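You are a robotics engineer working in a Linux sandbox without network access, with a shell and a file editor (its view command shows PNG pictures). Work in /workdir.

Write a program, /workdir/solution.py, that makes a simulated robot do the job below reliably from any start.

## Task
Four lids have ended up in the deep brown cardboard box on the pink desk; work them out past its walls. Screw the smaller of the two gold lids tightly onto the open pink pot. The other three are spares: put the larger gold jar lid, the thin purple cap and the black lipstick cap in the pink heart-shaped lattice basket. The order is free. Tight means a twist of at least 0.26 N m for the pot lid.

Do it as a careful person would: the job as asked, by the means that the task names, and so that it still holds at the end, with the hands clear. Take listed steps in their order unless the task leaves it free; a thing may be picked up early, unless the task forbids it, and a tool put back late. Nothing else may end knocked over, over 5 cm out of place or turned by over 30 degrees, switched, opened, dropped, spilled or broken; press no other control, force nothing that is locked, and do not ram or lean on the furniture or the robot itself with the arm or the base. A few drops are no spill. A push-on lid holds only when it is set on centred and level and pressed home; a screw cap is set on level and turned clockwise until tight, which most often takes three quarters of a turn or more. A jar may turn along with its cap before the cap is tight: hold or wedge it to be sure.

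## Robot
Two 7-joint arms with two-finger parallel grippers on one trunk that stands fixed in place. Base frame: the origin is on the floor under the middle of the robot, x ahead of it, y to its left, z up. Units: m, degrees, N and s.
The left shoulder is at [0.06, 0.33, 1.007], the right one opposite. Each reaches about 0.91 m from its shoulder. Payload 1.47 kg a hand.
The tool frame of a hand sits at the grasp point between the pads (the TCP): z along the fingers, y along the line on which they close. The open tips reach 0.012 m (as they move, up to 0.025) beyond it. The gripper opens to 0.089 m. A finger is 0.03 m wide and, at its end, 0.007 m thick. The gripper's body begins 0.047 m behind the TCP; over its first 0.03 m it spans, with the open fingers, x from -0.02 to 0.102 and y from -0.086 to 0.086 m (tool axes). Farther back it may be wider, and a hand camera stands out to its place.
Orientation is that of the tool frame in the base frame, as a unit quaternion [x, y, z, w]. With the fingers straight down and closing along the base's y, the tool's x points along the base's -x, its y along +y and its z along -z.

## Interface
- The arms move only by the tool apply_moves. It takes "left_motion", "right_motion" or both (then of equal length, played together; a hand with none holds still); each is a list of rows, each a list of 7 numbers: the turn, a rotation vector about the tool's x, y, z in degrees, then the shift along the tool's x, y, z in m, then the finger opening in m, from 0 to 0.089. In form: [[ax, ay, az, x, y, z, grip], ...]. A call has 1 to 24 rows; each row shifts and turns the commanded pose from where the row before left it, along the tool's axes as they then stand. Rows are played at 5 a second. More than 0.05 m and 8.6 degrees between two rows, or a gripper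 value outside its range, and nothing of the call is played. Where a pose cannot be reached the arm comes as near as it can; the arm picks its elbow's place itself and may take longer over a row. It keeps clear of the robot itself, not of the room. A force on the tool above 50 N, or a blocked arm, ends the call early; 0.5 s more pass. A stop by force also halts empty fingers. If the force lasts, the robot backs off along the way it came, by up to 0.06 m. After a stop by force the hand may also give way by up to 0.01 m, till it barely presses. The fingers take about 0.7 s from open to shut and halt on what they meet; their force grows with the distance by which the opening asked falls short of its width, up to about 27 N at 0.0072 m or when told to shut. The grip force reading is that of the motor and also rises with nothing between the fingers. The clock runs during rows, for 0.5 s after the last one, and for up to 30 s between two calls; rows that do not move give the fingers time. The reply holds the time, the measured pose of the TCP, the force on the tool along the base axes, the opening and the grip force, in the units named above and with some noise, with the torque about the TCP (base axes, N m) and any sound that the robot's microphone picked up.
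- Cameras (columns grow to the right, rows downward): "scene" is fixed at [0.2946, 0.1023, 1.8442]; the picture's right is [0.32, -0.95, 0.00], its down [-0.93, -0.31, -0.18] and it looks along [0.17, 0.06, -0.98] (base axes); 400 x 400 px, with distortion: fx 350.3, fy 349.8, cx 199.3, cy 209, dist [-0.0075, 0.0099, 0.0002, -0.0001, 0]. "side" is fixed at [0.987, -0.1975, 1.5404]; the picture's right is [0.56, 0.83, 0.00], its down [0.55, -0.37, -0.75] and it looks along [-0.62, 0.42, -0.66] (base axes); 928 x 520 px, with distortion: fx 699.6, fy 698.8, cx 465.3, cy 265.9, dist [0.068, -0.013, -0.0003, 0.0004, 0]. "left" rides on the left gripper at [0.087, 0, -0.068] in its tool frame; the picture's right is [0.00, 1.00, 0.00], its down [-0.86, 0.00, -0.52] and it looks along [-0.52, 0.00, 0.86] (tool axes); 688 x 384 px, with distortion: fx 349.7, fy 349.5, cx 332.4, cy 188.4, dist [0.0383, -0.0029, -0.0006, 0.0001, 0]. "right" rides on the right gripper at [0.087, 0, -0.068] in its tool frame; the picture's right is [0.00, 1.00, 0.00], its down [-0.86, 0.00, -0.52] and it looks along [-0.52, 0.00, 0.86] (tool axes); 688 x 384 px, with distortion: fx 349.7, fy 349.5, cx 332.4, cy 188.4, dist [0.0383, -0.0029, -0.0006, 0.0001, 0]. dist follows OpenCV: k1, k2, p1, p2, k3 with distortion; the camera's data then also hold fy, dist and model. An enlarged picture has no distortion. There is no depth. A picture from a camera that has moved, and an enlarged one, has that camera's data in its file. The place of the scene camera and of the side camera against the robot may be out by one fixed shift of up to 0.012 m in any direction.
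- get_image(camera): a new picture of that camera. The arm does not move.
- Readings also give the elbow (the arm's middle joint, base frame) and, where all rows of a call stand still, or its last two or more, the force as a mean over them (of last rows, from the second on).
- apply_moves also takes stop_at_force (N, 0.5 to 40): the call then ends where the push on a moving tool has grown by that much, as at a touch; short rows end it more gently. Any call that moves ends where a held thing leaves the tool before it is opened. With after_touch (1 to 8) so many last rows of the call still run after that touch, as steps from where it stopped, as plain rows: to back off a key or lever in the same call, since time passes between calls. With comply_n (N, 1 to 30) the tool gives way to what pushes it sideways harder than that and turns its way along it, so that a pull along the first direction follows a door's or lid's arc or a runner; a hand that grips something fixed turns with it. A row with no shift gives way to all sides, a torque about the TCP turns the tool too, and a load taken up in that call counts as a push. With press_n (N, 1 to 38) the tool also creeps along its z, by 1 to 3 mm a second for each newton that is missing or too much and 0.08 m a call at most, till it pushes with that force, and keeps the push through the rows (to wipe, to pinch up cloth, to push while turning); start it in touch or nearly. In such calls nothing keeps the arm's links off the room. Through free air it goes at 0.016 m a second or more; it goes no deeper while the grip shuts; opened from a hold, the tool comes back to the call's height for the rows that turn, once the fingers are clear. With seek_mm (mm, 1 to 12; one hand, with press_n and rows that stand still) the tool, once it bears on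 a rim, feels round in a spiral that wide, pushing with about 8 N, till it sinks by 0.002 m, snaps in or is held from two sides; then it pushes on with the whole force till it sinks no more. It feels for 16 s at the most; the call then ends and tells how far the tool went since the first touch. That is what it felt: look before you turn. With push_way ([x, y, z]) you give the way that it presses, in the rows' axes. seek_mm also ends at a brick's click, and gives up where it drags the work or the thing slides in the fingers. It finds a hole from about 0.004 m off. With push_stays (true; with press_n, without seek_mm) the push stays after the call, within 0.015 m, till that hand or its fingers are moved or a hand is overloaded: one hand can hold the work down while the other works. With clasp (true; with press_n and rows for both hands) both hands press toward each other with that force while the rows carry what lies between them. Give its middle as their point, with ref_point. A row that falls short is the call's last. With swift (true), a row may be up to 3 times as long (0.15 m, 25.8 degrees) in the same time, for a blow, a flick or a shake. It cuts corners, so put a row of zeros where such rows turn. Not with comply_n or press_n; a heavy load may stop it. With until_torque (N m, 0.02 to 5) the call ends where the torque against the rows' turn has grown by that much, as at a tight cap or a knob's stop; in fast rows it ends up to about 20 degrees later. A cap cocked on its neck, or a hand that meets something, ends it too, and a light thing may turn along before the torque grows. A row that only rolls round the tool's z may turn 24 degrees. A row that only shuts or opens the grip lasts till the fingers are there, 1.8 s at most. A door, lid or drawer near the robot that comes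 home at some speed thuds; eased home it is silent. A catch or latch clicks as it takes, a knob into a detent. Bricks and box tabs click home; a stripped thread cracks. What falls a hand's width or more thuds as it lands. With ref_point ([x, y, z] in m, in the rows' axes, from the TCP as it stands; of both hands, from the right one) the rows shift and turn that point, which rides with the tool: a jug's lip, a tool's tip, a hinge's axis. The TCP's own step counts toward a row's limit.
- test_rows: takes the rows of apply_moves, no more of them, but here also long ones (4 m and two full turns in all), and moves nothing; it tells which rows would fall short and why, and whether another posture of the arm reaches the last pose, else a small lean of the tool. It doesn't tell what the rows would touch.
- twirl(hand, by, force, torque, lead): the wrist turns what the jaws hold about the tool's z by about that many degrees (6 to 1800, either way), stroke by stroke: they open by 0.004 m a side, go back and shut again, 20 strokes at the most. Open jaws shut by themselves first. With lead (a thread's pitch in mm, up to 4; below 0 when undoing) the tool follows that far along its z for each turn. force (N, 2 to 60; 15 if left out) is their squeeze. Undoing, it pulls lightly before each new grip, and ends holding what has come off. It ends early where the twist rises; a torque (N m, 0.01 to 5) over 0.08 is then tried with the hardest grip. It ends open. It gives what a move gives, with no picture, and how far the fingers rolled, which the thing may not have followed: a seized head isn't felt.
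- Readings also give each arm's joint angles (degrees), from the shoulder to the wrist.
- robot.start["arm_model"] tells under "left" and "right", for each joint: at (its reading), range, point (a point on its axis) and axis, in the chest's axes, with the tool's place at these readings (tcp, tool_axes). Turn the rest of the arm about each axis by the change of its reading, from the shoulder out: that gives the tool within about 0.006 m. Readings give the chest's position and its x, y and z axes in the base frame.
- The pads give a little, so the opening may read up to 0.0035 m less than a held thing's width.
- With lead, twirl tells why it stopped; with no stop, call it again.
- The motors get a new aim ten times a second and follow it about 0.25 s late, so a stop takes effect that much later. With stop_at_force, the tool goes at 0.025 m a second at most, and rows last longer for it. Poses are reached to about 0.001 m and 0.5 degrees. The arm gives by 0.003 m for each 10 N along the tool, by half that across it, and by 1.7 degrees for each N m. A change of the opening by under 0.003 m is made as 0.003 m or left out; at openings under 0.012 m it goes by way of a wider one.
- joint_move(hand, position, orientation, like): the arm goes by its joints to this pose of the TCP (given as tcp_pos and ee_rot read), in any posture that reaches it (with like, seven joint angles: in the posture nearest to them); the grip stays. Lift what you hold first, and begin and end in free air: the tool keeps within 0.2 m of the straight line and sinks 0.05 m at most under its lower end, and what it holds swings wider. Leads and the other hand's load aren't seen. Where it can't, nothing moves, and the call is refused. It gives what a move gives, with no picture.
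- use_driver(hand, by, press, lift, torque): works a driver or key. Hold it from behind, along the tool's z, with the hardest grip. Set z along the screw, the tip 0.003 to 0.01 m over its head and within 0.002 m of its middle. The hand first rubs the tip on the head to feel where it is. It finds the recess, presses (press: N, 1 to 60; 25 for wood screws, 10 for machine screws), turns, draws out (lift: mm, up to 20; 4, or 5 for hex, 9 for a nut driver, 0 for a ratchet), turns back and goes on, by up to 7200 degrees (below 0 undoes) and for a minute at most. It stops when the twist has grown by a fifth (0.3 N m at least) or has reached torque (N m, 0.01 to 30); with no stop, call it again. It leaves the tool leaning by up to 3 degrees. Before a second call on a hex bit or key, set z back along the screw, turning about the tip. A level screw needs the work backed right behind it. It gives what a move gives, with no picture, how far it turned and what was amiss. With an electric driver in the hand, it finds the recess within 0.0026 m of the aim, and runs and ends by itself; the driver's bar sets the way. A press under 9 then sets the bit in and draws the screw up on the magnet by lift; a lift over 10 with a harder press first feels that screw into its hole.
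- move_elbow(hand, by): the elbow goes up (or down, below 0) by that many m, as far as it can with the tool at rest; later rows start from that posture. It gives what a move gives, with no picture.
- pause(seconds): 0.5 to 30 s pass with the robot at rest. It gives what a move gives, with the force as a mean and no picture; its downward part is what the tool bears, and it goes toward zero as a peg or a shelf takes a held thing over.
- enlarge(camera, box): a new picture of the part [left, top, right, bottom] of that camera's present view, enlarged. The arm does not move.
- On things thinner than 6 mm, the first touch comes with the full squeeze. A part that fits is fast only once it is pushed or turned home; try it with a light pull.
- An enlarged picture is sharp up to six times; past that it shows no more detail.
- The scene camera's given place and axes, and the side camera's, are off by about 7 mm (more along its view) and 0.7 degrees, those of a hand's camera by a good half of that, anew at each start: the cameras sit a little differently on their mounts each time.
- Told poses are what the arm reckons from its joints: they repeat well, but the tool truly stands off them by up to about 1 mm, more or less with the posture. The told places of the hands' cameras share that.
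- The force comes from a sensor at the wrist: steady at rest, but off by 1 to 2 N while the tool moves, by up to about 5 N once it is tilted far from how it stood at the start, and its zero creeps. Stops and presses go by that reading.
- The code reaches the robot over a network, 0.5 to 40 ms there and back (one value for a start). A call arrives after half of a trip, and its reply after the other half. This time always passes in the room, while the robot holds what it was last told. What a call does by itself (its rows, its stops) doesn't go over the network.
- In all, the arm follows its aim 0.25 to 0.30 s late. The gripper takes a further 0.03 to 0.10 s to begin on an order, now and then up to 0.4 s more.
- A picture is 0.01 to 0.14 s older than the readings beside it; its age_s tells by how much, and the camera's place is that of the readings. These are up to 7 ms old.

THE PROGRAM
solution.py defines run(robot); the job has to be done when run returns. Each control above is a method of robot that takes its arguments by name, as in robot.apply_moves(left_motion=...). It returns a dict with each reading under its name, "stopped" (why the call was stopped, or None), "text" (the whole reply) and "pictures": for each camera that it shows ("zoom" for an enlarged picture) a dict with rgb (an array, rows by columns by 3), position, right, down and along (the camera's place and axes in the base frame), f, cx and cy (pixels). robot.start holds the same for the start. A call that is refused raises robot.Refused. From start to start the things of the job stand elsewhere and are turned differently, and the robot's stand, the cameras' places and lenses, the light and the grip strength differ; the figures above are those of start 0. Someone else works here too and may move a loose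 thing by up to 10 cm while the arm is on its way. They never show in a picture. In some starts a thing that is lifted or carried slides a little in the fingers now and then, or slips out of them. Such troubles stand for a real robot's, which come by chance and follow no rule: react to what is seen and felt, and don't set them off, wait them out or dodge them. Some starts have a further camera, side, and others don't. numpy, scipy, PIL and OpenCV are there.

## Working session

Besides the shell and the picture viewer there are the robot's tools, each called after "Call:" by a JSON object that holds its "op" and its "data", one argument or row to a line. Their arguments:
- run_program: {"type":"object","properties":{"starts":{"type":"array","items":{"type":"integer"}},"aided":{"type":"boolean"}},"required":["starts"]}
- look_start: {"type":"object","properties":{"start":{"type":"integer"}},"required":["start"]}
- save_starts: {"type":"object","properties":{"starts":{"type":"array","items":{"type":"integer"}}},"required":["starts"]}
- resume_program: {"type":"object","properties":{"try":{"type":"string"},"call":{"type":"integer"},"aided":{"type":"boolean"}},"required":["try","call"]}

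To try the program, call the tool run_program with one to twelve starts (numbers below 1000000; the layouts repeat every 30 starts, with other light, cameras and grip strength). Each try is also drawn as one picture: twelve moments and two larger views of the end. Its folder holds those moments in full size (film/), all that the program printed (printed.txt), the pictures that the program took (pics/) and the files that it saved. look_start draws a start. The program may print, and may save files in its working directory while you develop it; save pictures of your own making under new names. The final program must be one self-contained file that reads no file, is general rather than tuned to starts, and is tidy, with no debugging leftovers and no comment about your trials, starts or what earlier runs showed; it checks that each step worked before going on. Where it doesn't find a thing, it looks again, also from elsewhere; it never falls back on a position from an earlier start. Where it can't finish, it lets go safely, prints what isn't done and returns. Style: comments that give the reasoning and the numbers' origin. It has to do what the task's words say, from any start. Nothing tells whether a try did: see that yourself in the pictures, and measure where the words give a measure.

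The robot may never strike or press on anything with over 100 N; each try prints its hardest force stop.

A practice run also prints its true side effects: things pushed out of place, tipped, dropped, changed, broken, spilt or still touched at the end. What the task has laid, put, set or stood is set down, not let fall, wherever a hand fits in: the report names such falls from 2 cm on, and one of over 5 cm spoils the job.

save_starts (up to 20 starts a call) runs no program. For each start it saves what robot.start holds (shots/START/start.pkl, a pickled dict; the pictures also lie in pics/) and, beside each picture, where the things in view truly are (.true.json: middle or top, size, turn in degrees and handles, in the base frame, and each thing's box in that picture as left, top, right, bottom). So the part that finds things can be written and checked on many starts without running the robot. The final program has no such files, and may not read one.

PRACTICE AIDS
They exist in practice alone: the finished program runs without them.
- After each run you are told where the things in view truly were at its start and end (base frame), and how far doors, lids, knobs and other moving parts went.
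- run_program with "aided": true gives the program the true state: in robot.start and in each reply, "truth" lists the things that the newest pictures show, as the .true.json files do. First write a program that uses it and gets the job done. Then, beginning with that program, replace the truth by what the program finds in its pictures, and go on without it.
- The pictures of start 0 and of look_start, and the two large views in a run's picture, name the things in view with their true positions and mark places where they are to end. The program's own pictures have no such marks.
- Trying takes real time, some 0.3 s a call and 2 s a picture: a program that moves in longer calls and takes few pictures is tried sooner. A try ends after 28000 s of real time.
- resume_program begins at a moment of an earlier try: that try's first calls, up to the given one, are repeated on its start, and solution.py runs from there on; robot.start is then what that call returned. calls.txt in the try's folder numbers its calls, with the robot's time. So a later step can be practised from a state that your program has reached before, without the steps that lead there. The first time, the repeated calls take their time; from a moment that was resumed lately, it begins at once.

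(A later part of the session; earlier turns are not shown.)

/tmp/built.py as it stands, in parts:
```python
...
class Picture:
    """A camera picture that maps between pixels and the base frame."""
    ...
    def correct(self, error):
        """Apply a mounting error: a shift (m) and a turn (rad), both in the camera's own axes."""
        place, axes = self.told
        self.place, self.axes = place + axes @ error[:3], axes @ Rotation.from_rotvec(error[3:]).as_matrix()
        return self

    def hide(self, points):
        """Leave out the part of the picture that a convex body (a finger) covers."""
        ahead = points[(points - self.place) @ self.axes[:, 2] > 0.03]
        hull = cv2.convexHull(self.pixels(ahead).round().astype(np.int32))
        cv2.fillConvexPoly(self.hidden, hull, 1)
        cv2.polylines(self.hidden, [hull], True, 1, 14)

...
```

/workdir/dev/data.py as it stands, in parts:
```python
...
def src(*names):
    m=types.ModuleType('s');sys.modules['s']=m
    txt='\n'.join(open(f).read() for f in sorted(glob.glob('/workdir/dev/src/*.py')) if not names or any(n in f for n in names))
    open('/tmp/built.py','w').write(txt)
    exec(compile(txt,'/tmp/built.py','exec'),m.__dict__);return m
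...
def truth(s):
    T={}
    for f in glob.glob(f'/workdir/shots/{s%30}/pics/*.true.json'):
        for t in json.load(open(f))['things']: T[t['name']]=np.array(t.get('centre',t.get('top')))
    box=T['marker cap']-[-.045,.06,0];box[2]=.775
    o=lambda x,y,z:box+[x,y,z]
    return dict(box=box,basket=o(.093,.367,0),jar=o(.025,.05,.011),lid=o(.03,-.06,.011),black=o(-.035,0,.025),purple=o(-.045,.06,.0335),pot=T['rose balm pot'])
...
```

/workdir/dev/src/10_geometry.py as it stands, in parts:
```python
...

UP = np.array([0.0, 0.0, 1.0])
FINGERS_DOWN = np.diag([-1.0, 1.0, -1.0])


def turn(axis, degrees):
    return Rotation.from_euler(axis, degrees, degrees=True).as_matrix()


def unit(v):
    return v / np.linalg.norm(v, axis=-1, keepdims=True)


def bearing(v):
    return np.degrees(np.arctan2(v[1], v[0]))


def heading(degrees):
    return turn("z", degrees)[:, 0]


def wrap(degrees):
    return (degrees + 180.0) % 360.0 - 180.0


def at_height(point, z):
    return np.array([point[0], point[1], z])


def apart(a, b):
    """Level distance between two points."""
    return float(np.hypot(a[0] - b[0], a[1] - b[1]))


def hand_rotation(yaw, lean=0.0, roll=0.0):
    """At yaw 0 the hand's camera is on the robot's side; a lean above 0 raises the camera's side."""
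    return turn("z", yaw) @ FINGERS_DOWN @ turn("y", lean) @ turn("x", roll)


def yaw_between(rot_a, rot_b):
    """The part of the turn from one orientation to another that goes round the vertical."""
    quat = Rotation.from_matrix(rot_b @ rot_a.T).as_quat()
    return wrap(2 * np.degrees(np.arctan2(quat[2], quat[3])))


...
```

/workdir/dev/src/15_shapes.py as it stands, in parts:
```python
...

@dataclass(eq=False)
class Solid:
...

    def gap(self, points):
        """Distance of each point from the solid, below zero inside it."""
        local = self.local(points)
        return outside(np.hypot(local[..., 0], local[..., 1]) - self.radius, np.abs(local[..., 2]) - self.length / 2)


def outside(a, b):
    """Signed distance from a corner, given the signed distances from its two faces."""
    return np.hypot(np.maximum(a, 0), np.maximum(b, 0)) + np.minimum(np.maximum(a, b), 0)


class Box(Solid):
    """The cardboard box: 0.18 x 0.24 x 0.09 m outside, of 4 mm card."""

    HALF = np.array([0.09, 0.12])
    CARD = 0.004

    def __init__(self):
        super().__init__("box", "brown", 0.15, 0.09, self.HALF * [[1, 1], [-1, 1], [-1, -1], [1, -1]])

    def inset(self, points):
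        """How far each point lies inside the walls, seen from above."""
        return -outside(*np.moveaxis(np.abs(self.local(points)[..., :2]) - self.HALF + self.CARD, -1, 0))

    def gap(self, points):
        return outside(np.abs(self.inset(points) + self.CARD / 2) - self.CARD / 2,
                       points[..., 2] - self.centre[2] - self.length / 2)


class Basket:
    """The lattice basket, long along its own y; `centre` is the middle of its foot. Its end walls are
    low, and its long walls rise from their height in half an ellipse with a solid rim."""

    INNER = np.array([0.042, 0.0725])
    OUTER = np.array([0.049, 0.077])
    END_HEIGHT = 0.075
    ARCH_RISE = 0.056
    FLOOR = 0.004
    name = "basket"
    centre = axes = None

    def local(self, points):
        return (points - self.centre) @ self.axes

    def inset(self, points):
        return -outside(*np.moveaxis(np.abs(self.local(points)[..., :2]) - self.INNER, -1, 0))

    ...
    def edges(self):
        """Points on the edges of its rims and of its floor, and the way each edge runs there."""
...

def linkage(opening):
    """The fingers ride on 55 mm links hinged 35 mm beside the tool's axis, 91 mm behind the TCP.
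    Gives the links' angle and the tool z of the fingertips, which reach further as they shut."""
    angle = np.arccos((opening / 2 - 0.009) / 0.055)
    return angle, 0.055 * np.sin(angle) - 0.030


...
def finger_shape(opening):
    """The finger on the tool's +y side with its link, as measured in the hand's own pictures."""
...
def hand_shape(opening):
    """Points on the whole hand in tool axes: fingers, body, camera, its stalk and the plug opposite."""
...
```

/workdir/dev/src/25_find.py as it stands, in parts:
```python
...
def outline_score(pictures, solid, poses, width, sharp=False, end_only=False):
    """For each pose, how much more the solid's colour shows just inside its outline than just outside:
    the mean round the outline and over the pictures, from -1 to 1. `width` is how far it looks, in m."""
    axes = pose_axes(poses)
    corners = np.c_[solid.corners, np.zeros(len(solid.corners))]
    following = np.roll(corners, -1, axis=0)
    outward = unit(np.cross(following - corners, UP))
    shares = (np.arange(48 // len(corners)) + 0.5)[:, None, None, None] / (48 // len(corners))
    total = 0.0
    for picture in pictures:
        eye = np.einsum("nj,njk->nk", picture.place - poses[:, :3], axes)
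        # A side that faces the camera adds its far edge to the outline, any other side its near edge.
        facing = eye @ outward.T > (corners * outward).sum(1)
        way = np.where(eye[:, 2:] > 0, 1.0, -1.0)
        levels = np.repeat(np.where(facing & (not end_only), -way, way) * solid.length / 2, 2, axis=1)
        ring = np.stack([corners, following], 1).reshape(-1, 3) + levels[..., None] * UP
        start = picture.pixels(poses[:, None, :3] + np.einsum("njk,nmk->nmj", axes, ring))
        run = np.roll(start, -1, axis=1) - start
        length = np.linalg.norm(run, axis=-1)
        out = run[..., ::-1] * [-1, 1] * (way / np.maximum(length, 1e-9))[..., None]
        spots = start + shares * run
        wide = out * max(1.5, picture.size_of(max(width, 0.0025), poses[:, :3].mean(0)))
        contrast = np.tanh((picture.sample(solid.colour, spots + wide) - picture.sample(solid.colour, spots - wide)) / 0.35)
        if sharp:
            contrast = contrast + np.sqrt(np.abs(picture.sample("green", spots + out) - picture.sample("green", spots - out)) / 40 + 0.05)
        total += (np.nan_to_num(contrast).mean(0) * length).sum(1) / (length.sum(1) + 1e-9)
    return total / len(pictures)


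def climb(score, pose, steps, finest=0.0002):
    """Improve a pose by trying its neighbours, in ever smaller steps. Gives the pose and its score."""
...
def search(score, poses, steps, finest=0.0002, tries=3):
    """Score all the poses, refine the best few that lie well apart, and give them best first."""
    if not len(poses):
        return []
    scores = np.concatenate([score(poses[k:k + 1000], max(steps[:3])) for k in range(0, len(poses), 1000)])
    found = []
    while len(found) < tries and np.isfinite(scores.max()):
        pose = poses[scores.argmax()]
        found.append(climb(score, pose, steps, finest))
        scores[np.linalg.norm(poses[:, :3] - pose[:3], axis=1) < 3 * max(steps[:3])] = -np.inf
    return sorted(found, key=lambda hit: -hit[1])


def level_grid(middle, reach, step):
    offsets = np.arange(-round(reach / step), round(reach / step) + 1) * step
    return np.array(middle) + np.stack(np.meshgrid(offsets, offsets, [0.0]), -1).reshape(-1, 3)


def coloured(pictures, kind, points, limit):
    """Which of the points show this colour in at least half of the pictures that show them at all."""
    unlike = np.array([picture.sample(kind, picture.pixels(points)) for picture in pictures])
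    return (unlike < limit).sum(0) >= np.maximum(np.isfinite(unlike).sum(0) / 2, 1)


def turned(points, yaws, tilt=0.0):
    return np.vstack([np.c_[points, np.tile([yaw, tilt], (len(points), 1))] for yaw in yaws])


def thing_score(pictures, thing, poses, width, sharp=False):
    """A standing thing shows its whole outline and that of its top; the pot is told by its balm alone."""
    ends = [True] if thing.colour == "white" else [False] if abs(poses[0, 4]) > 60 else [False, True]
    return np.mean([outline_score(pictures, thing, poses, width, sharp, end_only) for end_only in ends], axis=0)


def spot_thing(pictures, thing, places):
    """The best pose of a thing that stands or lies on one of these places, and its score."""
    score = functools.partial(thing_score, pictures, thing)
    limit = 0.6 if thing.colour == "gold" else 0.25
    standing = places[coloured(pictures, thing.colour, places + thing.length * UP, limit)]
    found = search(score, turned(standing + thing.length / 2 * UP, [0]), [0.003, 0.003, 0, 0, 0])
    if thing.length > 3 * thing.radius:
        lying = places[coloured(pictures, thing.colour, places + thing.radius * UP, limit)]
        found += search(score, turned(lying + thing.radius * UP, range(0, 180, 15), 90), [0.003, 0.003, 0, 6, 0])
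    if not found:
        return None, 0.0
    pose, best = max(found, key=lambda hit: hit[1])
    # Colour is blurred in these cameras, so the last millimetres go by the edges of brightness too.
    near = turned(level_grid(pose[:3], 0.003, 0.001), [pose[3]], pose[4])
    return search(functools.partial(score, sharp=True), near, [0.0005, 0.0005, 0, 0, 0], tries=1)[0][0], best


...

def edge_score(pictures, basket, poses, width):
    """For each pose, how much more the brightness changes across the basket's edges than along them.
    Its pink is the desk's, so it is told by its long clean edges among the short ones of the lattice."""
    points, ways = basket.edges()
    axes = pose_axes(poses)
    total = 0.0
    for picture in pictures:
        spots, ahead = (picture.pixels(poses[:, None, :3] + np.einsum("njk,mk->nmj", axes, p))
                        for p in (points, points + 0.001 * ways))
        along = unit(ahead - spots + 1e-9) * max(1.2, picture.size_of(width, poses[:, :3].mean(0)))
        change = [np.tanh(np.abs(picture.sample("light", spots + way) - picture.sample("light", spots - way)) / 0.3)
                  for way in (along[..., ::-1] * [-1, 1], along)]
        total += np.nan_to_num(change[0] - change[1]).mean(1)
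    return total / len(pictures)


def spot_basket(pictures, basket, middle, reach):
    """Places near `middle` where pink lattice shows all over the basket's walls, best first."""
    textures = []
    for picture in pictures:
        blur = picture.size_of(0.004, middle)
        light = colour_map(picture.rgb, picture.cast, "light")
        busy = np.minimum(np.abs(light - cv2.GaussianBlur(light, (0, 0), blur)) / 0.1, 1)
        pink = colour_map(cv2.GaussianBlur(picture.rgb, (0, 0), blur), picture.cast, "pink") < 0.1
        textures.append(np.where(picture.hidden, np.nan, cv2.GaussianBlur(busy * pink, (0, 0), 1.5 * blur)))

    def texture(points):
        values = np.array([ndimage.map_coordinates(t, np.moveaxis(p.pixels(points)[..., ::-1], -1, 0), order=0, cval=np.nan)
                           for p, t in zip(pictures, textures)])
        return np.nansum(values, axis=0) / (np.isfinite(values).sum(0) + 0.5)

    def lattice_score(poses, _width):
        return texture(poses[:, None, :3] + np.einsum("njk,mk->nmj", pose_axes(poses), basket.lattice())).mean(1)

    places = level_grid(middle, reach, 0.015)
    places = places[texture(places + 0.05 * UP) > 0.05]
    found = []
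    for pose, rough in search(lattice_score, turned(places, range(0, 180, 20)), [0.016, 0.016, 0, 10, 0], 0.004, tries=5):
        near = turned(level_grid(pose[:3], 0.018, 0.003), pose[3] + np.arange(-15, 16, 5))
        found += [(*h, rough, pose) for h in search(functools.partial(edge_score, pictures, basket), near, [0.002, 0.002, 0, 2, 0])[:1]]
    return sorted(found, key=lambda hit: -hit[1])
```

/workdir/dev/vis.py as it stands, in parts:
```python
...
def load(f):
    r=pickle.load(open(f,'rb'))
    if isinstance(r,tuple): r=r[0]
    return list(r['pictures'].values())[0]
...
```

```bash
cd /workdir; python3 - <<'E'
p='/workdir/dev/src/10_geometry.py';s=open(p).read()
s=s.replace('''UP = np.array([0.0, 0.0, 1.0])
''','''X, Y, Z = np.eye(3)
''').replace('''def turn(axis, degrees):
    return Rotation.from_euler(axis, degrees, degrees=True).as_matrix()
''','''def turn(axis, degrees):
    """The rotation about an axis; like most functions here it also works on whole arrays of values."""
    return Rotation.from_rotvec(np.asarray(degrees, float)[..., None] * axis, degrees=True).as_matrix()


def rotate(rot, v):
    return (rot @ v[..., None])[..., 0]
''').replace("v[1], v[0]","v[..., 1], v[..., 0]").replace('turn("z", degrees)[:, 0]','turn(Z, degrees)[..., 0]')
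s=s.replace("return float(np.hypot(a[0] - b[0], a[1] - b[1]))","return np.hypot(a[..., 0] - b[..., 0], a[..., 1] - b[..., 1])")
s=s.replace('turn("z"','turn(Z').replace('turn("y"','turn(Y').replace('turn("x"','turn(X')
s=s.replace('''def yaw_between''','''def angle_between(rot_a, rot_b):
    return np.degrees(np.arccos(np.clip(((rot_a * rot_b).sum((-2, -1)) - 1) / 2, -1, 1)))


def yaw_between''')
s+='''

def level_grid(middle, reach, step):
    offsets = np.arange(-round(reach / step), round(reach / step) + 1) * step
    return middle + np.stack(np.meshgrid(offsets, offsets, [0.0]), -1).reshape(-1, 3)
'''
open(p,'w').write(s)
import re
p='/workdir/dev/src/15_shapes.py';s=open(p).read()
a=s.index('@dataclass');b=s.index('def linkage')
s=s[:a]+'''def outside(a, b):
    """Signed distance from a corner, given the signed distances from its two faces."""
    return np.hypot(np.maximum(a, 0), np.maximum(b, 0)) + np.minimum(np.maximum(a, b), 0)


class Thing:
    """Something of known shape. `centre` and `axes` (z along it) say where it was last seen, if at all.
    Each kind has gap(points): the distance of each point from it, below zero inside it."""

    centre = axes = None

    def local(self, points):
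        return (points - self.centre) @ self.axes


class Cylinder(Thing):
    """A lid, a cap or the pot. `corners` trace the outline by which it is found in a picture."""

    def __init__(self, name, colour, width, length, coloured_width=None):
        self.name, self.colour, self.radius, self.length = name, colour, width / 2, length
        self.corners = (coloured_width or width) / 2 * heading(np.arange(0, 360, 15))
        self.flat = length < self.radius

    @property
    def lying(self):
        return abs(self.axes[2, 2]) < 0.5

    @property
    def top(self):
        return self.centre[2] + (self.surface() @ self.axes[2]).max()

    def surface(self):
        """Points on both rims and half way between them, in its own axes."""
        rim = self.radius * unit(self.corners)
        return np.vstack([rim + share * self.length * Z for share in (-0.5, 0, 0.5)])

    def gap(self, points):
        local = self.local(points)
        return outside(np.hypot(local[..., 0], local[..., 1]) - self.radius, np.abs(local[..., 2]) - self.length / 2)


class Container(Thing):
    FLOOR = 0.004

    def inset(self, points):
        """How far each point lies inside the walls, seen from above."""
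        return -outside(*np.moveaxis(np.abs(self.local(points)[..., :2]) - self.INNER, -1, 0))


class Box(Container):
    """The cardboard box: 0.18 x 0.24 x 0.09 m outside, of 4 mm card; `centre` is half way up."""

    name, colour, length = "box", "brown", 0.09
    INNER = np.array([0.086, 0.116])
    corners = np.array([[1, 1, 0], [-1, 1, 0], [-1, -1, 0], [1, -1, 0]]) * [0.09, 0.12, 0]

    @property
    def top(self):
        return self.centre[2] + self.length / 2

    def gap(self, points):
        return outside(np.abs(self.inset(points) + self.FLOOR / 2) - self.FLOOR / 2, points[..., 2] - self.top)


class Basket(Container):
    """The lattice basket, long along its own y; `centre` is the middle of its foot. Its end walls are
    low, and its long walls rise from their height in half an ellipse with a solid rim."""

    name = "basket"
    INNER = np.array([0.042, 0.0725])
    OUTER = np.array([0.049, 0.077])
    END_HEIGHT = 0.075
    ARCH_RISE = 0.056

    @property
    def top(self):
        return self.centre[2] + self.END_HEIGHT + self.ARCH_RISE

'''+s[s.index('    def gap(self, points):\n        x, y, z'):b]+s[b:]
open(p,'w').write(s)

p='/workdir/dev/src/25_find.py';s=open(p).read()
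s=s.replace('UP','Z').replace("corners = np.c_[solid.corners, np.zeros(len(solid.corners))]","corners = solid.corners")
a=s.index('def level_grid');b=s.index('def coloured');s=s[:a]+s[b:]
a=s.index('def spot_thing');b=s.index('def edge_score')
s=s[:a]+'''def best_of(found):
    return max(found, key=lambda hit: hit[1], default=(None, 0.0))


def spot_cylinder(pictures, thing, places):
    """The best pose of a thing that stands or lies on one of these places, and its score."""
    score = functools.partial(thing_score, pictures, thing)
    limit = 0.6 if thing.colour == "gold" else 0.25
    standing = places[coloured(pictures, thing.colour, places + thing.length * Z, limit)]
    found = search(score, turned(standing + thing.length / 2 * Z, [0]), [0.003, 0.003, 0, 0, 0])
    if thing.length > 3 * thing.radius:
        lying = places[coloured(pictures, thing.colour, places + thing.radius * Z, limit)]
        found += search(score, turned(lying + thing.radius * Z, range(0, 180, 15), 90), [0.003, 0.003, 0, 6, 0])
    pose, best = best_of(found)
    if found:
        # Colour is blurred in these cameras, so the last millimetres go by the edges of brightness too.
        near = turned(level_grid(pose[:3], 0.003, 0.001), [pose[3]], pose[4])
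        pose, _ = search(functools.partial(score, sharp=True), near, [0.0005, 0.0005, 0, 0, 0], tries=1)[0]
    return pose, best


def spot_box(pictures, box, middles, steps, finest):
    """The best pose of the box with its centre near one of these points, and its score."""
    middles = middles[coloured(pictures, "brown", middles, 0.2)]
    # It stands on the pink desk, so much of a ring round it is pink.
    ring = 0.2 * heading(np.arange(0, 360, 30)) - box.length / 2 * Z
    middles = middles[coloured(pictures, "pink", middles[:, None] + ring, 0.1).mean(1) > 0.3]
    return best_of(search(functools.partial(outline_score, pictures, box), turned(middles, range(0, 180, 15)), steps, finest))


'''+s[b:]
s=s.replace('''    for pose, rough in search(''','''    for pose, _ in search(''').replace('''found += [(*h, rough, pose) for h in search(functools.partial(edge_score, pictures, basket), near, [0.002, 0.002, 0, 2, 0])[:1]]
    return sorted(found, key=lambda hit: -hit[1])''','''found += search(functools.partial(edge_score, pictures, basket), near, [0.002, 0.002, 0, 2, 0])
    return best_of(found)''').replace('"""Places near `middle` where pink lattice shows all over the basket\'s walls, best first."""','"""The best pose near `middle`, and its score: first by pink lattice all over its walls, then by its edges."""')
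s=s.replace("refine the best few that lie well apart, and give them best first.","and refine the best few that lie well apart.").replace("    return sorted(found, key=lambda hit: -hit[1])\n\n\ndef coloured","    return found\n\n\ndef coloured")
open(p,'w').write(s)
E
cat > dev/src/30_plan.py <<'E'
# ---------------------------------------------------------------------------- planning
# The hand comes down and goes up vertically and all obstacles stand on the desk, so a plan only
# needs checking at its lowest pose. Each merit counts in metres of room round the hand.

AMPLE = 0.012       # more room than this is no better: the pictures place things to about 2 mm
PAD_HALF = 0.016    # half a finger's width
FLOOR_GAP = 0.003   # left under the shut fingertips
LID_TILT = 32.0     # at this slant the jar lid is 7 mm narrower than the basket, and hangs down to its floor
SLIDE_SHARE = 0.72  # a lid under the fingertips goes this much of their way
POT_TILT = 28.0     # lets the holding hand reach the pot from the side and still stay above the desk
TWIST_RANGE = 40.0  # a snug lid is tight within about 20 degrees


@dataclass
class Plan:
    pos: np.ndarray
    rot: np.ndarray
    room: float


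def best_choice(merit, *ranges):
    """The values within their ranges that have the most merit: the best of a crowd breed the next crowd."""
    low, high = np.array(ranges, float).T
    random = np.random.default_rng(0)
    choices = random.uniform(low, high, (900, len(low)))
    for spread in (0.15, 0.1, 0.07, 0.05, 0.03, 0.02, 0.01):
        best = choices[np.argsort(-merit(*choices.T))[:20]]
        young = np.repeat(best, 10, axis=0) + random.normal(0, spread, (200, len(low))) * (high - low)
        choices = np.vstack([best, np.clip(young, low, high)])
    return choices[merit(*choices.T).argmax()]


def room(pos, rot, shape, obstacles):
    """For each tool pose, the smallest gap between the shape's points and the obstacles."""
    points = pos[..., None, :] + shape @ np.swapaxes(rot, -1, -2)
    gaps = np.full(points.shape[:-1], AMPLE)
    for obstacle in obstacles:
        low = points[..., 2] < obstacle.top + AMPLE
        gaps[low] = np.minimum(gaps[low], obstacle.gap(points[low]))
    return gaps.min(-1)


def opening_for(thing):
    """Little play round a lid, which lies near walls; more round a cap, which a brush would topple."""
    return min(2 * thing.radius + (0.024 if thing.radius < 0.02 else 0.013), FULL_OPENING)


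def pad_point(rot, lean, opening, across):
    """From the TCP to a point on the fingertips' end, `across` toward the corner that the lean brings lowest."""
    return rotate(rot, linkage(opening)[1] * Z - np.multiply.outer(across * np.clip(lean / 5, -1, 1), X))


def grasp_pose(thing, yaw, lean):
    """The fingers shut level, across the thing's axis."""
    if thing.lying:
        yaw = bearing(thing.axes[:, 2]) + 180 * np.round(yaw / 180)
    rot, width = hand_rotation(yaw, lean), 2 * thing.radius
    if not (thing.flat or thing.lying):  # by its top 15 mm, which keeps the hand high at the basket
        return at_height(thing.centre, thing.top - 0.008) - rot @ ((linkage(width)[1] - 0.007) * Z), rot
    # The pads' lowest corners go almost to the floor, and 3 mm past the line on which they meet the thing.
    bottom = 2 * thing.centre[2] - thing.top
    pos = thing.centre - pad_point(rot, lean, width, PAD_HALF - 0.0035)
    pos[..., 2] = bottom + FLOOR_GAP - pad_point(rot, lean, width, PAD_HALF)[..., 2]
    return pos, rot


def grasp_merit(arm, thing, obstacles, leans, yaw, lean, shift=0.0):
    """`leans` holds the least, the best and the most lean with which the thing can be put down again."""
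    pos, rot = grasp_pose(thing, yaw, lean)
    gap = room(pos + shift, rot, hand_shape(opening_for(thing)), obstacles)
    return gap - 0.0002 * np.abs(lean - leans[1]) - arm.strain(pos + shift, rot)


def plan_grasp(arm, thing, obstacles, leans):
    merit = functools.partial(grasp_merit, arm, thing, obstacles, leans)
    pos, rot = grasp_pose(thing, *best_choice(merit, (0, 360), leans[::2]))
    return Plan(pos, rot, room(pos, rot, hand_shape(opening_for(thing)), obstacles))


def plan_shift(arm, lid, obstacles, leans):
    """Where to slide a lid, past nothing else, so that the hand fits round it."""
    def merit(x, y, yaw, lean):
        shift = np.c_[x, y, 0 * x]
        on_way = np.min([room(lid.centre + share * shift, lid.axes, lid.surface(), obstacles) for share in (0.4, 0.7, 1)], axis=0)
        return (grasp_merit(arm, lid, obstacles, leans, yaw, lean, shift)
                - np.maximum(0.008 - on_way, 0) - 0.02 * np.hypot(x, y))

    return np.r_[best_choice(merit, (-0.06, 0.06), (-0.06, 0.06), (0, 360), leans[::2])[:2], 0]


def plan_press(arm, lid, obstacles, way):
    """How to set the shut fingertips on a lid so that they stay on it, and clear of the rest, all the way."""
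    def pose(x, y, yaw, lean):
        rot = hand_rotation(yaw, lean)
        return at_height(lid.centre, lid.top) + np.stack([x, y, 0 * x], -1) - pad_point(rot, lean, 0.0, PAD_HALF), rot

    def gap(pos, rot):
        return np.min([room(pos + share * way, rot, hand_shape(0.0), obstacles) for share in (0, 0.5, 1)], axis=0)

    def merit(x, y, yaw, lean):
        pos, rot = pose(x, y, yaw, lean)
        slip = (1 - SLIDE_SHARE) * way
        off_middle = np.maximum(np.hypot(x, y), np.hypot(x + slip[0], y + slip[1]))
        return (gap(pos, rot) - 0.0002 * lean - 0.1 * off_middle - np.maximum(off_middle - lid.radius + 0.01, 0)
                - arm.strain(pos, rot) - arm.strain(pos + way, rot))

    pos, rot = pose(*best_choice(merit, (-0.025, 0.025), (-0.025, 0.025), (0, 360), (0, 35)))
    return Plan(pos, rot, gap(pos, rot))


def release_opening(thing):
    return min(2 * thing.radius + 0.007, FULL_OPENING)


def plan_stowing(arm, basket, others):
    """How to set the held thing down in the basket: as low as the hand fits in, and a cap upright."""
    hold = arm.hold
    # The camera stays on the robot's side, where it has been looking for anything in the way.
    square = bearing(basket.axes[:, 0])
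    square -= 180 * np.round((square - bearing(basket.centre - arm.shoulder)) / 180)
    hand = hand_shape(release_opening(hold.thing))

    def pose(x, y, height, yaw, lean, roll):
        rot = hand_rotation(square + yaw, lean, roll)
        pos = basket.centre + np.stack([x, y, 0 * x], -1) @ turn(Z, square).T - rot @ hold.offset
        pos[..., 2] = basket.centre[2] + basket.FLOOR + height - (rot[..., 2, :] @ hold.shape().T).min(-1)
        return pos, rot

    def gap(pos, rot):
        return room(pos, rot, np.vstack([hand, hold.shape()]), [basket] + others)

    def merit(x, y, height, yaw, lean, roll):
        pos, rot = pose(x, y, height, yaw, lean, roll)
        if hold.thing.flat:  # toward one end, which leaves the floor at the other for the caps
            fault = 0.15 * np.abs(y - 0.014)
        else:
            upright = np.abs(rot[:, 2] @ hold.axes[:, 2])
            fault = 0.0 if hold.thing.lying else 0.0001 * np.degrees(np.arccos(np.minimum(upright, 1)))
        return np.minimum(gap(pos, rot), 0.004) - 0.15 * height - fault - arm.strain(pos, rot)

    pos, rot = pose(*best_choice(merit, (-0.03, 0.03), (-0.06, 0.06), (0, 0.04), (-20, 20), (-20, 20), (-15, 15)))
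    return Plan(pos, rot, gap(pos, rot))


def plan_tightening(turner, holder, pot, above_foot, obstacles):
    """The turner lifts the pot by its lid and leans away; the holder takes its body from the side, camera up.
    Gives the turner's orientation on the standing pot, its plan in the air and the holder's plan."""
    foot = pot.centre - pot.length / 2 * Z
    side = np.sign(holder.shoulder[1] - turner.shoulder[1])

    def poses(toward, camera, lift):
        tip_over = turn(heading(toward - 90), POT_TILT)
        axis, out = tip_over @ Z, rotate(tip_over, heading(toward))
        base = foot + np.multiply.outer(lift, Z)
        # The holder's pads reach from 4 mm under the foot to 9 mm under the lid, and 7 mm past the pot's axis.
        return (base + above_foot * axis, tip_over @ hand_rotation(toward + camera),
                base + 0.012 * axis + 0.010 * out, np.stack([axis, np.cross(axis, out), -out], -1))

    def gaps(turn_pos, turn_rot, hold_pos, hold_rot):
        return (np.minimum(*[room(turn_pos, turn_rot @ turn(Z, twist), hand_shape(0.06), obstacles) for twist in (0, TWIST_RANGE)]),
                room(hold_pos, hold_rot, hand_shape(opening_for(pot)), obstacles))

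    def merit(toward, camera, lift):
        turn_pos, turn_rot, hold_pos, hold_rot = poses(toward, camera, lift)
        return (np.minimum(*gaps(turn_pos, turn_rot, hold_pos, hold_rot)) - 0.2 * lift - 0.0001 * np.abs(toward - 105 * side)
                - turner.strain(turn_pos, turn_rot) - holder.strain(hold_pos, hold_rot))

    # All through the twist the turner's camera points away from the holder's to within 55 degrees.
    toward, camera, lift = best_choice(merit, sorted((85 * side, 135 * side)), (TWIST_RANGE - 55, 55), (0.025, 0.05))
    turn_pos, turn_rot, hold_pos, hold_rot = poses(toward, camera, lift)
    turn_gap, hold_gap = gaps(turn_pos, turn_rot, hold_pos, hold_rot)
    return hand_rotation(toward + camera), Plan(turn_pos, turn_rot, turn_gap), Plan(hold_pos, hold_rot, hold_gap)
E
sed -i 's/^def linkage/FULL_OPENING = 0.089\n\n\ndef linkage/' dev/src/15_shapes.py
cat > dev/src/40_arm.py <<'E'
# ---------------------------------------------------------------------------- one arm

MAX_ROWS = 24
TOUCH = 3.0  # N: just over the 1 to 2 N by which the force reading is off while the tool moves
# The hand camera in the tool frame: its place, and its right, down and viewing axes as columns.
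CAMERA_PLACE = np.array([0.087, 0.0, -0.068])
CAMERA_AXES = np.array([[0.0, -0.856, -0.517], [1.0, 0.0, 0.0], [0.0, -0.517, 0.856]])


class Setback(Exception):
    """A step did not work out. The hands are made safe, and it is tried again from a new look."""


@dataclass
class Hold:
    """A thing in the fingers, with its centre and its axes in the tool frame."""

    thing: Cylinder
    offset: np.ndarray
    axes: np.ndarray

    def shape(self):
        return self.offset + self.thing.surface() @ self.axes.T


def blend(start, goal, yaw, step, step_degrees):
    """Poses along a straight line that go round the vertical by `yaw`, which may be the long way."""
    (pos_a, rot_a), (pos_b, rot_b) = start, goal
    rest = Rotation.from_matrix(rot_a.T @ turn(Z, -yaw) @ rot_b).as_rotvec()
    angle = abs(yaw) + np.degrees(np.linalg.norm(rest))
    count = int(max(np.linalg.norm(pos_b - pos_a) / step, angle / step_degrees)) + 1
    return [(pos_a + s * (pos_b - pos_a), turn(Z, s * yaw) @ rot_a @ Rotation.from_rotvec(s * rest).as_matrix())
            for s in np.arange(1, count + 1) / count]


class Arm:
    def __init__(self, robot, readings, name):
        self.robot, self.readings, self.name = robot, readings, name
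        model = robot.start["arm_model"][name]
        joints, along = np.array(model["point"]), np.array(model["tool_axes"][2])
        self.shoulder = joints[0] + robot.start["chest position"]
        self.span = np.linalg.norm(joints[3] - joints[0]) + np.linalg.norm(joints[5] - joints[3])
        self.wrist_back = (model["tcp"] - joints[5]) @ along
        self.wrist_aside = np.linalg.norm(np.cross(model["tcp"] - joints[5], along))
        self.roll_sign = np.sign(model["axis"][6] @ along)
        self.grip = FULL_OPENING
        self.hold = None
        self.mount, self.cast = np.zeros(6), None  # its camera's errors of place and of colour
        self.failed = []  # tool poses that proved blocked or out of reach

    def read(self, what):
        return np.array(self.readings[f"{self.name}_{what}"])

    @property
    def pos(self):
        return self.read("tcp_pos")

    @property
    def rot(self):
        return Rotation.from_quat(self.read("ee_rot")).as_matrix()

    def strain(self, pos, rot):
        """What speaks against a tool pose: a nearly stretched arm, or a like pose that has failed."""
        along = rot[..., 2]
        wrist = pos - self.wrist_back * along - self.shoulder
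        needed = np.hypot(np.linalg.norm(np.cross(wrist, along), axis=-1) - self.wrist_aside, (wrist * along).sum(-1))
        strain = np.maximum(needed - self.span + 0.02, 0)
        for old_pos, old_rot in self.failed:
            strain = strain + 0.01 * (apart(pos, old_pos) < 0.02) * np.maximum(1 - angle_between(rot, old_rot) / 30, 0)
        return strain

    def rows(self, poses):
        rows = []
        for (pos_a, rot_a), (pos_b, rot_b) in zip([(self.pos, self.rot)] + poses, poses):
            spin = Rotation.from_matrix(rot_a.T @ rot_b).as_rotvec(degrees=True)
            rows.append([*spin.tolist(), *(rot_a.T @ (pos_b - pos_a)).tolist(), float(self.grip)])
        return rows

    def still(self, count):
        return [[0.0] * 6 + [float(self.grip)]] * count

    def play(self, rows, **options):
        """Tells whether a stop that was asked for ended the rows; any other stop is a setback."""
        for first in range(0, len(rows), MAX_ROWS):
            self.readings.update(self.robot.apply_moves(**{self.name + "_motion": rows[first:first + MAX_ROWS]}, **options))
            self.check_hold()
            if self.readings["stopped"] and ("stop_at_force" in options or "until_torque" in options):
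                return True
            if self.readings["stopped"]:
                raise Setback(self.readings["stopped"])
        return False

    def grips(self, thing):
        """The pads give by up to 3.5 mm."""
        return -0.005 < self.read("gripper_width") - 2 * thing.radius < 0.003

    def check_hold(self):
        if self.hold:
            thing = self.hold.thing
            thing.centre = self.pos + self.rot @ self.hold.offset
            if not self.grips(thing):
                self.hold = None
                raise Setback(f"the {thing.name} slipped out of the fingers")

    def set_grip(self, opening):
        self.grip, self.hold = opening, None
        self.play(self.still(3))

    def glide(self, pos, rot=None, step=0.03, **options):
        """A short straight move."""
        rot = self.rot if rot is None else rot
        poses = blend((self.pos, self.rot), (pos, rot), yaw_between(self.rot, rot), step, 8.0)
        return self.play(self.rows(poses) + self.still(2), **options)

    def legs(self, stops, long_way):
        """(start, goal, yaw) for each stop, round the side that leaves the last joint most room."""
        legs, start, roll = [], (self.pos, self.rot), self.read("joint angles")[6]
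        for goal in stops:
            yaw = yaw_between(start[1], goal[1])
            swing = wrap(bearing(goal[0] - self.shoulder) - bearing(start[0] - self.shoulder))
            if abs(yaw) > 5:
                ways = sorted((yaw, yaw - 360 * np.sign(yaw)), key=lambda way: abs(roll - self.roll_sign * (way - swing)))
                yaw = ways[long_way]
            roll -= self.roll_sign * (yaw - swing)
            legs.append((start, goal, yaw))
            start = goal
        return legs

    def travel(self, pos, rot, height, then=()):
        """Go up to `height`, over and down to a pose, if the arm can also go on from there to the poses `then`.
        Tells whether it could."""
        if self.read("elbow")[2] < self.shoulder[2] + 0.12:  # turns of the hand let the elbow drift down
            self.readings.update(self.robot.move_elbow(hand=self.name, by=0.15))
        stops = [(at_height(self.pos, height), self.rot)] if self.pos[2] < height - 0.003 else []
        stops += [(at_height(pos, max(height, pos[2])), rot), (pos, rot)]
        for long_way in (False, True):
            legs = self.legs(stops + list(then), long_way)
            trial = self.rows([pose for leg in legs for pose in blend(*leg, 1.0, 60.0)])
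            if not self.robot.test_rows(**{self.name + "_motion": trial}).get(self.name + " hand would fall short"):
                self.play(self.rows([pose for leg in legs[:len(stops)] for pose in blend(*leg, 0.04, 8.0)]) + self.still(1))
                return np.linalg.norm(self.pos - pos) < 0.006
        return False

    def park(self):
        """High in front of its own shoulder, where it is out of the other arm's way and off the desk."""
        place = self.shoulder + [0.28, 0.0, 0.15]
        if np.linalg.norm(self.pos - place) > 0.01:
            self.travel(place, hand_rotation(180), self.shoulder[2])

    def look(self, at_held=False):
        """A picture without the parts that the fingers and what they hold cover."""
        picture = Picture(self.robot.get_image(camera=self.name)["pictures"][self.name], self.cast).correct(self.mount)
        finger = finger_shape(round(float(self.read("gripper_width")), 3))
        for shape in [finger, finger * [1, -1, 1]] + ([self.hold.shape()] if self.hold and not at_held else []):
            picture.hide(self.pos + shape @ self.rot.T)
        return picture

    def view(self, target, distance, height, side=0.0, slant=0.0):
        """A picture with the target in its middle, or None if that is out of reach. The camera rides on the
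        hand's far side, which leans the wrist toward the robot; for a far target it leans further."""
        out = bearing(target - self.shoulder)
        for back in (0, 10, 20, 30, 40):
            axes = turn(heading(out - 90), back) @ turn(Z, out + side) @ turn(Y, slant) @ np.c_[-Y, -X, -Z]
            rot = Rotation.from_matrix(axes @ CAMERA_AXES.T).as_matrix()
            pos = target - distance * axes[:, 2] - rot @ CAMERA_PLACE
            pos[2] = max(pos[2], height - 0.02)
            if self.strain(pos, rot) < 0.015 and self.travel(pos, rot, height):
                return self.look()
        return None

    def measure_hold(self):
        """See how the held thing sits now: it may have slid along the pads or pivoted between them."""
        hold, pictures = self.hold, [self.look(at_held=True)]

        def score(slips, width):
            centres = self.pos + (hold.offset + slips[:, :3]) @ self.rot.T
            axes = self.rot @ turn(Y, slips[:, 3]) @ hold.axes[:, 2]
            poses = np.c_[centres, bearing(axes), np.degrees(np.arccos(np.clip(axes[:, 2], -1, 1)))]
            return thing_score(pictures, hold.thing, poses, width)

        slip, fit = climb(score, np.zeros(4), [0.004, 0, 0.004, 6])
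        self.hold = Hold(hold.thing, hold.offset + slip[:3], turn(Y, slip[3]) @ hold.axes)
E
cat > dev/t_plan.py <<'E'
import sys,time;sys.path.insert(0,'/workdir/dev')
from data import *
np.set_printoptions(suppress=True,linewidth=200,precision=3)
S=src('00','10','15','20','25','30','40')
def ang(rot):
    y=rot[:,1];yaw=S.bearing(y)-90;r=(S.turn(S.Z,yaw)@S.FINGERS_DOWN).T@rot
    return np.round([yaw%360,np.degrees(np.arctan2(r[0,2],r[0,0])),np.degrees(np.arcsin(y[2]))])
for s in map(int,sys.argv[1:]):
    class R: start=pickle.load(open(f'/workdir/shots/{s}/start.pkl','rb'))
    L,Rt=[S.Arm(R,R.start,n) for n in('left','right')];T=truth(s)
    th=dict(jar=S.Cylinder('jar','gold',.082,.014),lid=S.Cylinder('lid','gold',.061,.014),black=S.Cylinder('black','black',.022,.042),purple=S.Cylinder('purple','purple',.016,.059),pot=S.Cylinder('pot','white',.06,.044,.047),box=S.Box(),basket=S.Basket())
    for n,t in th.items(): t.centre=T[n].copy();t.axes=np.eye(3)
    th['box'].centre[2]+=.045
    print('start',s,T['box'],T['pot']-T['box'],L.span,L.wrist_back,L.wrist_aside)
    for n,arm,leans in(('jar',L,(25,32,40)),('black',L,(-30,0,35)),('purple',L,(-30,0,35)),('lid',Rt,(0,0,0))):
        t=th[n];ob=[o for o in th.values() if o is not t];t0=time.time()
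        g=S.plan_grasp(arm,t,ob,leans);print(n,'grasp',ang(g.rot),round(g.room,4),'strain',arm.strain(g.pos,g.rot).round(3),round(time.time()-t0,1))
        if t.flat and g.room<.006:
            d=S.plan_shift(arm,t,ob,leans);p=S.plan_press(arm,t,ob,d/.72);print('  shift',d,'press',ang(p.rot),p.pos-t.centre,round(p.room,4),arm.strain(p.pos,p.rot).round(3));t.centre+=d
            g=S.plan_grasp(arm,t,ob,leans);print('  grasp',ang(g.rot),round(g.room,4),arm.strain(g.pos,g.rot).round(3),round(time.time()-t0,1))
        arm.hold=S.Hold(t,g.rot.T@(t.centre-g.pos),g.rot.T@t.axes);t0=time.time()
        if n!='lid':
            p=S.plan_stowing(arm,th['basket'],[o for o in ob if o is not th['basket']]);c=p.pos+p.rot@arm.hold.offset
            print('  stow',ang(p.rot),c-T['basket'],'fall',((p.pos+arm.hold.shape()@p.rot.T)[:,2].min()-.779).round(4),'tilt',np.degrees(np.arccos((p.rot@arm.hold.axes)[2,2])).round(),'room',round(p.room,4),arm.strain(p.pos,p.rot).round(3),round(time.time()-t0,1))
            t.centre=S.at_height(c,.779+t.length/2)
        else:
            r,a,b=S.plan_tightening(Rt,L,th['pot'],.06,[th['box'],th['basket']]);print('  V',ang(r),'toward',S.bearing(-b.rot[:,2]).round(),b.pos-T['pot'],a.room.round(3),b.room.round(3),round(time.time()-t0,1))
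E
python3 dev/t_plan.py 0 10 22
```

```text
start 0 [0.57  0.02  0.775] [-0.173 -0.106  0.022] 0.6488513171961354 0.24677549000000001 0.07591109398029318
jar grasp [215.  27.   0.] 0.0041 strain 0.0 0.6
  shift [ 0.011 -0.016  0.   ] press [0. 0. 0.] [-0.004  0.002  0.031] 0.012 0.0
  grasp [201.  31.   0.] 0.0095 0.0 3.2
  stow [ 3. -1.  9.] [0.    0.013 0.043] fall 0.0115 tilt 33.0 room 0.003 0.0 0.4
black grasp [178.   0.   0.] 0.012 strain 0.0 0.3
  stow [ 8.  0. -0.] [-0.     0.012  0.043] fall 0.018 tilt 0.0 room 0.004 0.0 0.3
purple grasp [345.  -0.   0.] 0.012 strain 0.0 0.3
  stow [357.   0.  -0.] [-0.005 -0.041  0.034] fall 0.0 tilt 0.0 room 0.0047 0.0 0.3
lid grasp [229.   0.   0.] -0.0014 strain 0.0 0.5
  shift [-0.005  0.032  0.   ] press [89.  0.  0.] [-0.008 -0.008  0.031] 0.012 0.0
  grasp [208.   0.   0.] 0.012 0.0 3.0
  V [160.   0.   0.] toward 105.0 [-0.001  0.003  0.018] 0.012 0.012 0.9
start 10 [ 0.72  -0.18   0.775] [-0.168 -0.009  0.022] 0.648846122721761 0.24674423999999998 0.07599396920616398
jar grasp [158.  34.   0.] -0.0016 strain 0.0 0.6
  shift [-0.006  0.003  0.   ] press [141.  32.   0.] [-0.013 -0.016  0.036] 0.0022 0.0
  grasp [144.  32.   0.] -0.0016 0.0 3.2
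  stow [  0. -18.   8.] [0.003 0.013 0.042] fall 0.0013 tilt 51.0 room -0.0011 0.0 0.5
black grasp [325. -25.   0.] -0.0011 strain 0.0 0.4
  stow [  2. -20.  -0.] [0.018 0.022 0.044] fall 0.018 tilt 5.0 room 0.004 0.0 0.3
purple grasp [  1. -18.   0.] 0.0108 strain 0.0 0.3
  stow [349. -20.  -1.] [ 0.016 -0.038  0.034] fall 0.0 tilt 2.0 room 0.0039 0.0 0.3
lid grasp [229.   0.   0.] -0.0014 strain 0.0 0.5
  shift [-0.004  0.031  0.   ] press [270.   0.   0.] [-0.009 -0.008  0.031] 0.012 0.0
  grasp [208.   0.   0.] 0.012 0.0 2.8
  V [160.   0.   0.] toward 105.0 [-0.001  0.003  0.018] 0.012 0.012 1.0
start 22 [ 0.57  -0.08   0.775] [-0.163 -0.159  0.022] 0.6488637356263858 0.24684420999999998 0.07597341225324095
jar grasp [215.  27.   0.] 0.0041 strain 0.0 0.5
  shift [ 0.006 -0.015  0.   ] press [360.   0.   0.] [-0.003  0.002  0.031] 0.012 0.0
  grasp [205.  26.   0.] 0.0106 0.0 3.0
  stow [360.   5.   1.] [-0.001  0.012  0.026] fall 0.0009 tilt 21.0 room -0.001 0.0 0.4
black grasp [178.   0.   0.] 0.012 strain 0.0 0.4
  stow [ 5. -6. -3.] [ 0.016 -0.039  0.035] fall 0.0084 tilt 7.0 room 0.0041 0.0 0.3
purple grasp [345.  -0.   0.] 0.012 strain 0.0 0.2
  stow [359.   0.  -1.] [-0.013 -0.04   0.034] fall 0.0001 tilt 1.0 room 0.005 0.0 0.3
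lid grasp [229.   0.   0.] -0.0014 strain 0.0 0.5
  shift [-0.005  0.032  0.   ] press [89.  0.  0.] [-0.008 -0.008  0.031] 0.012 0.0
  grasp [208.   0.   0.] 0.012 0.0 3.0
  V [93.  0.  0.] toward 108.0 [-0.001  0.003  0.018] 0.012 0.012 0.9
```

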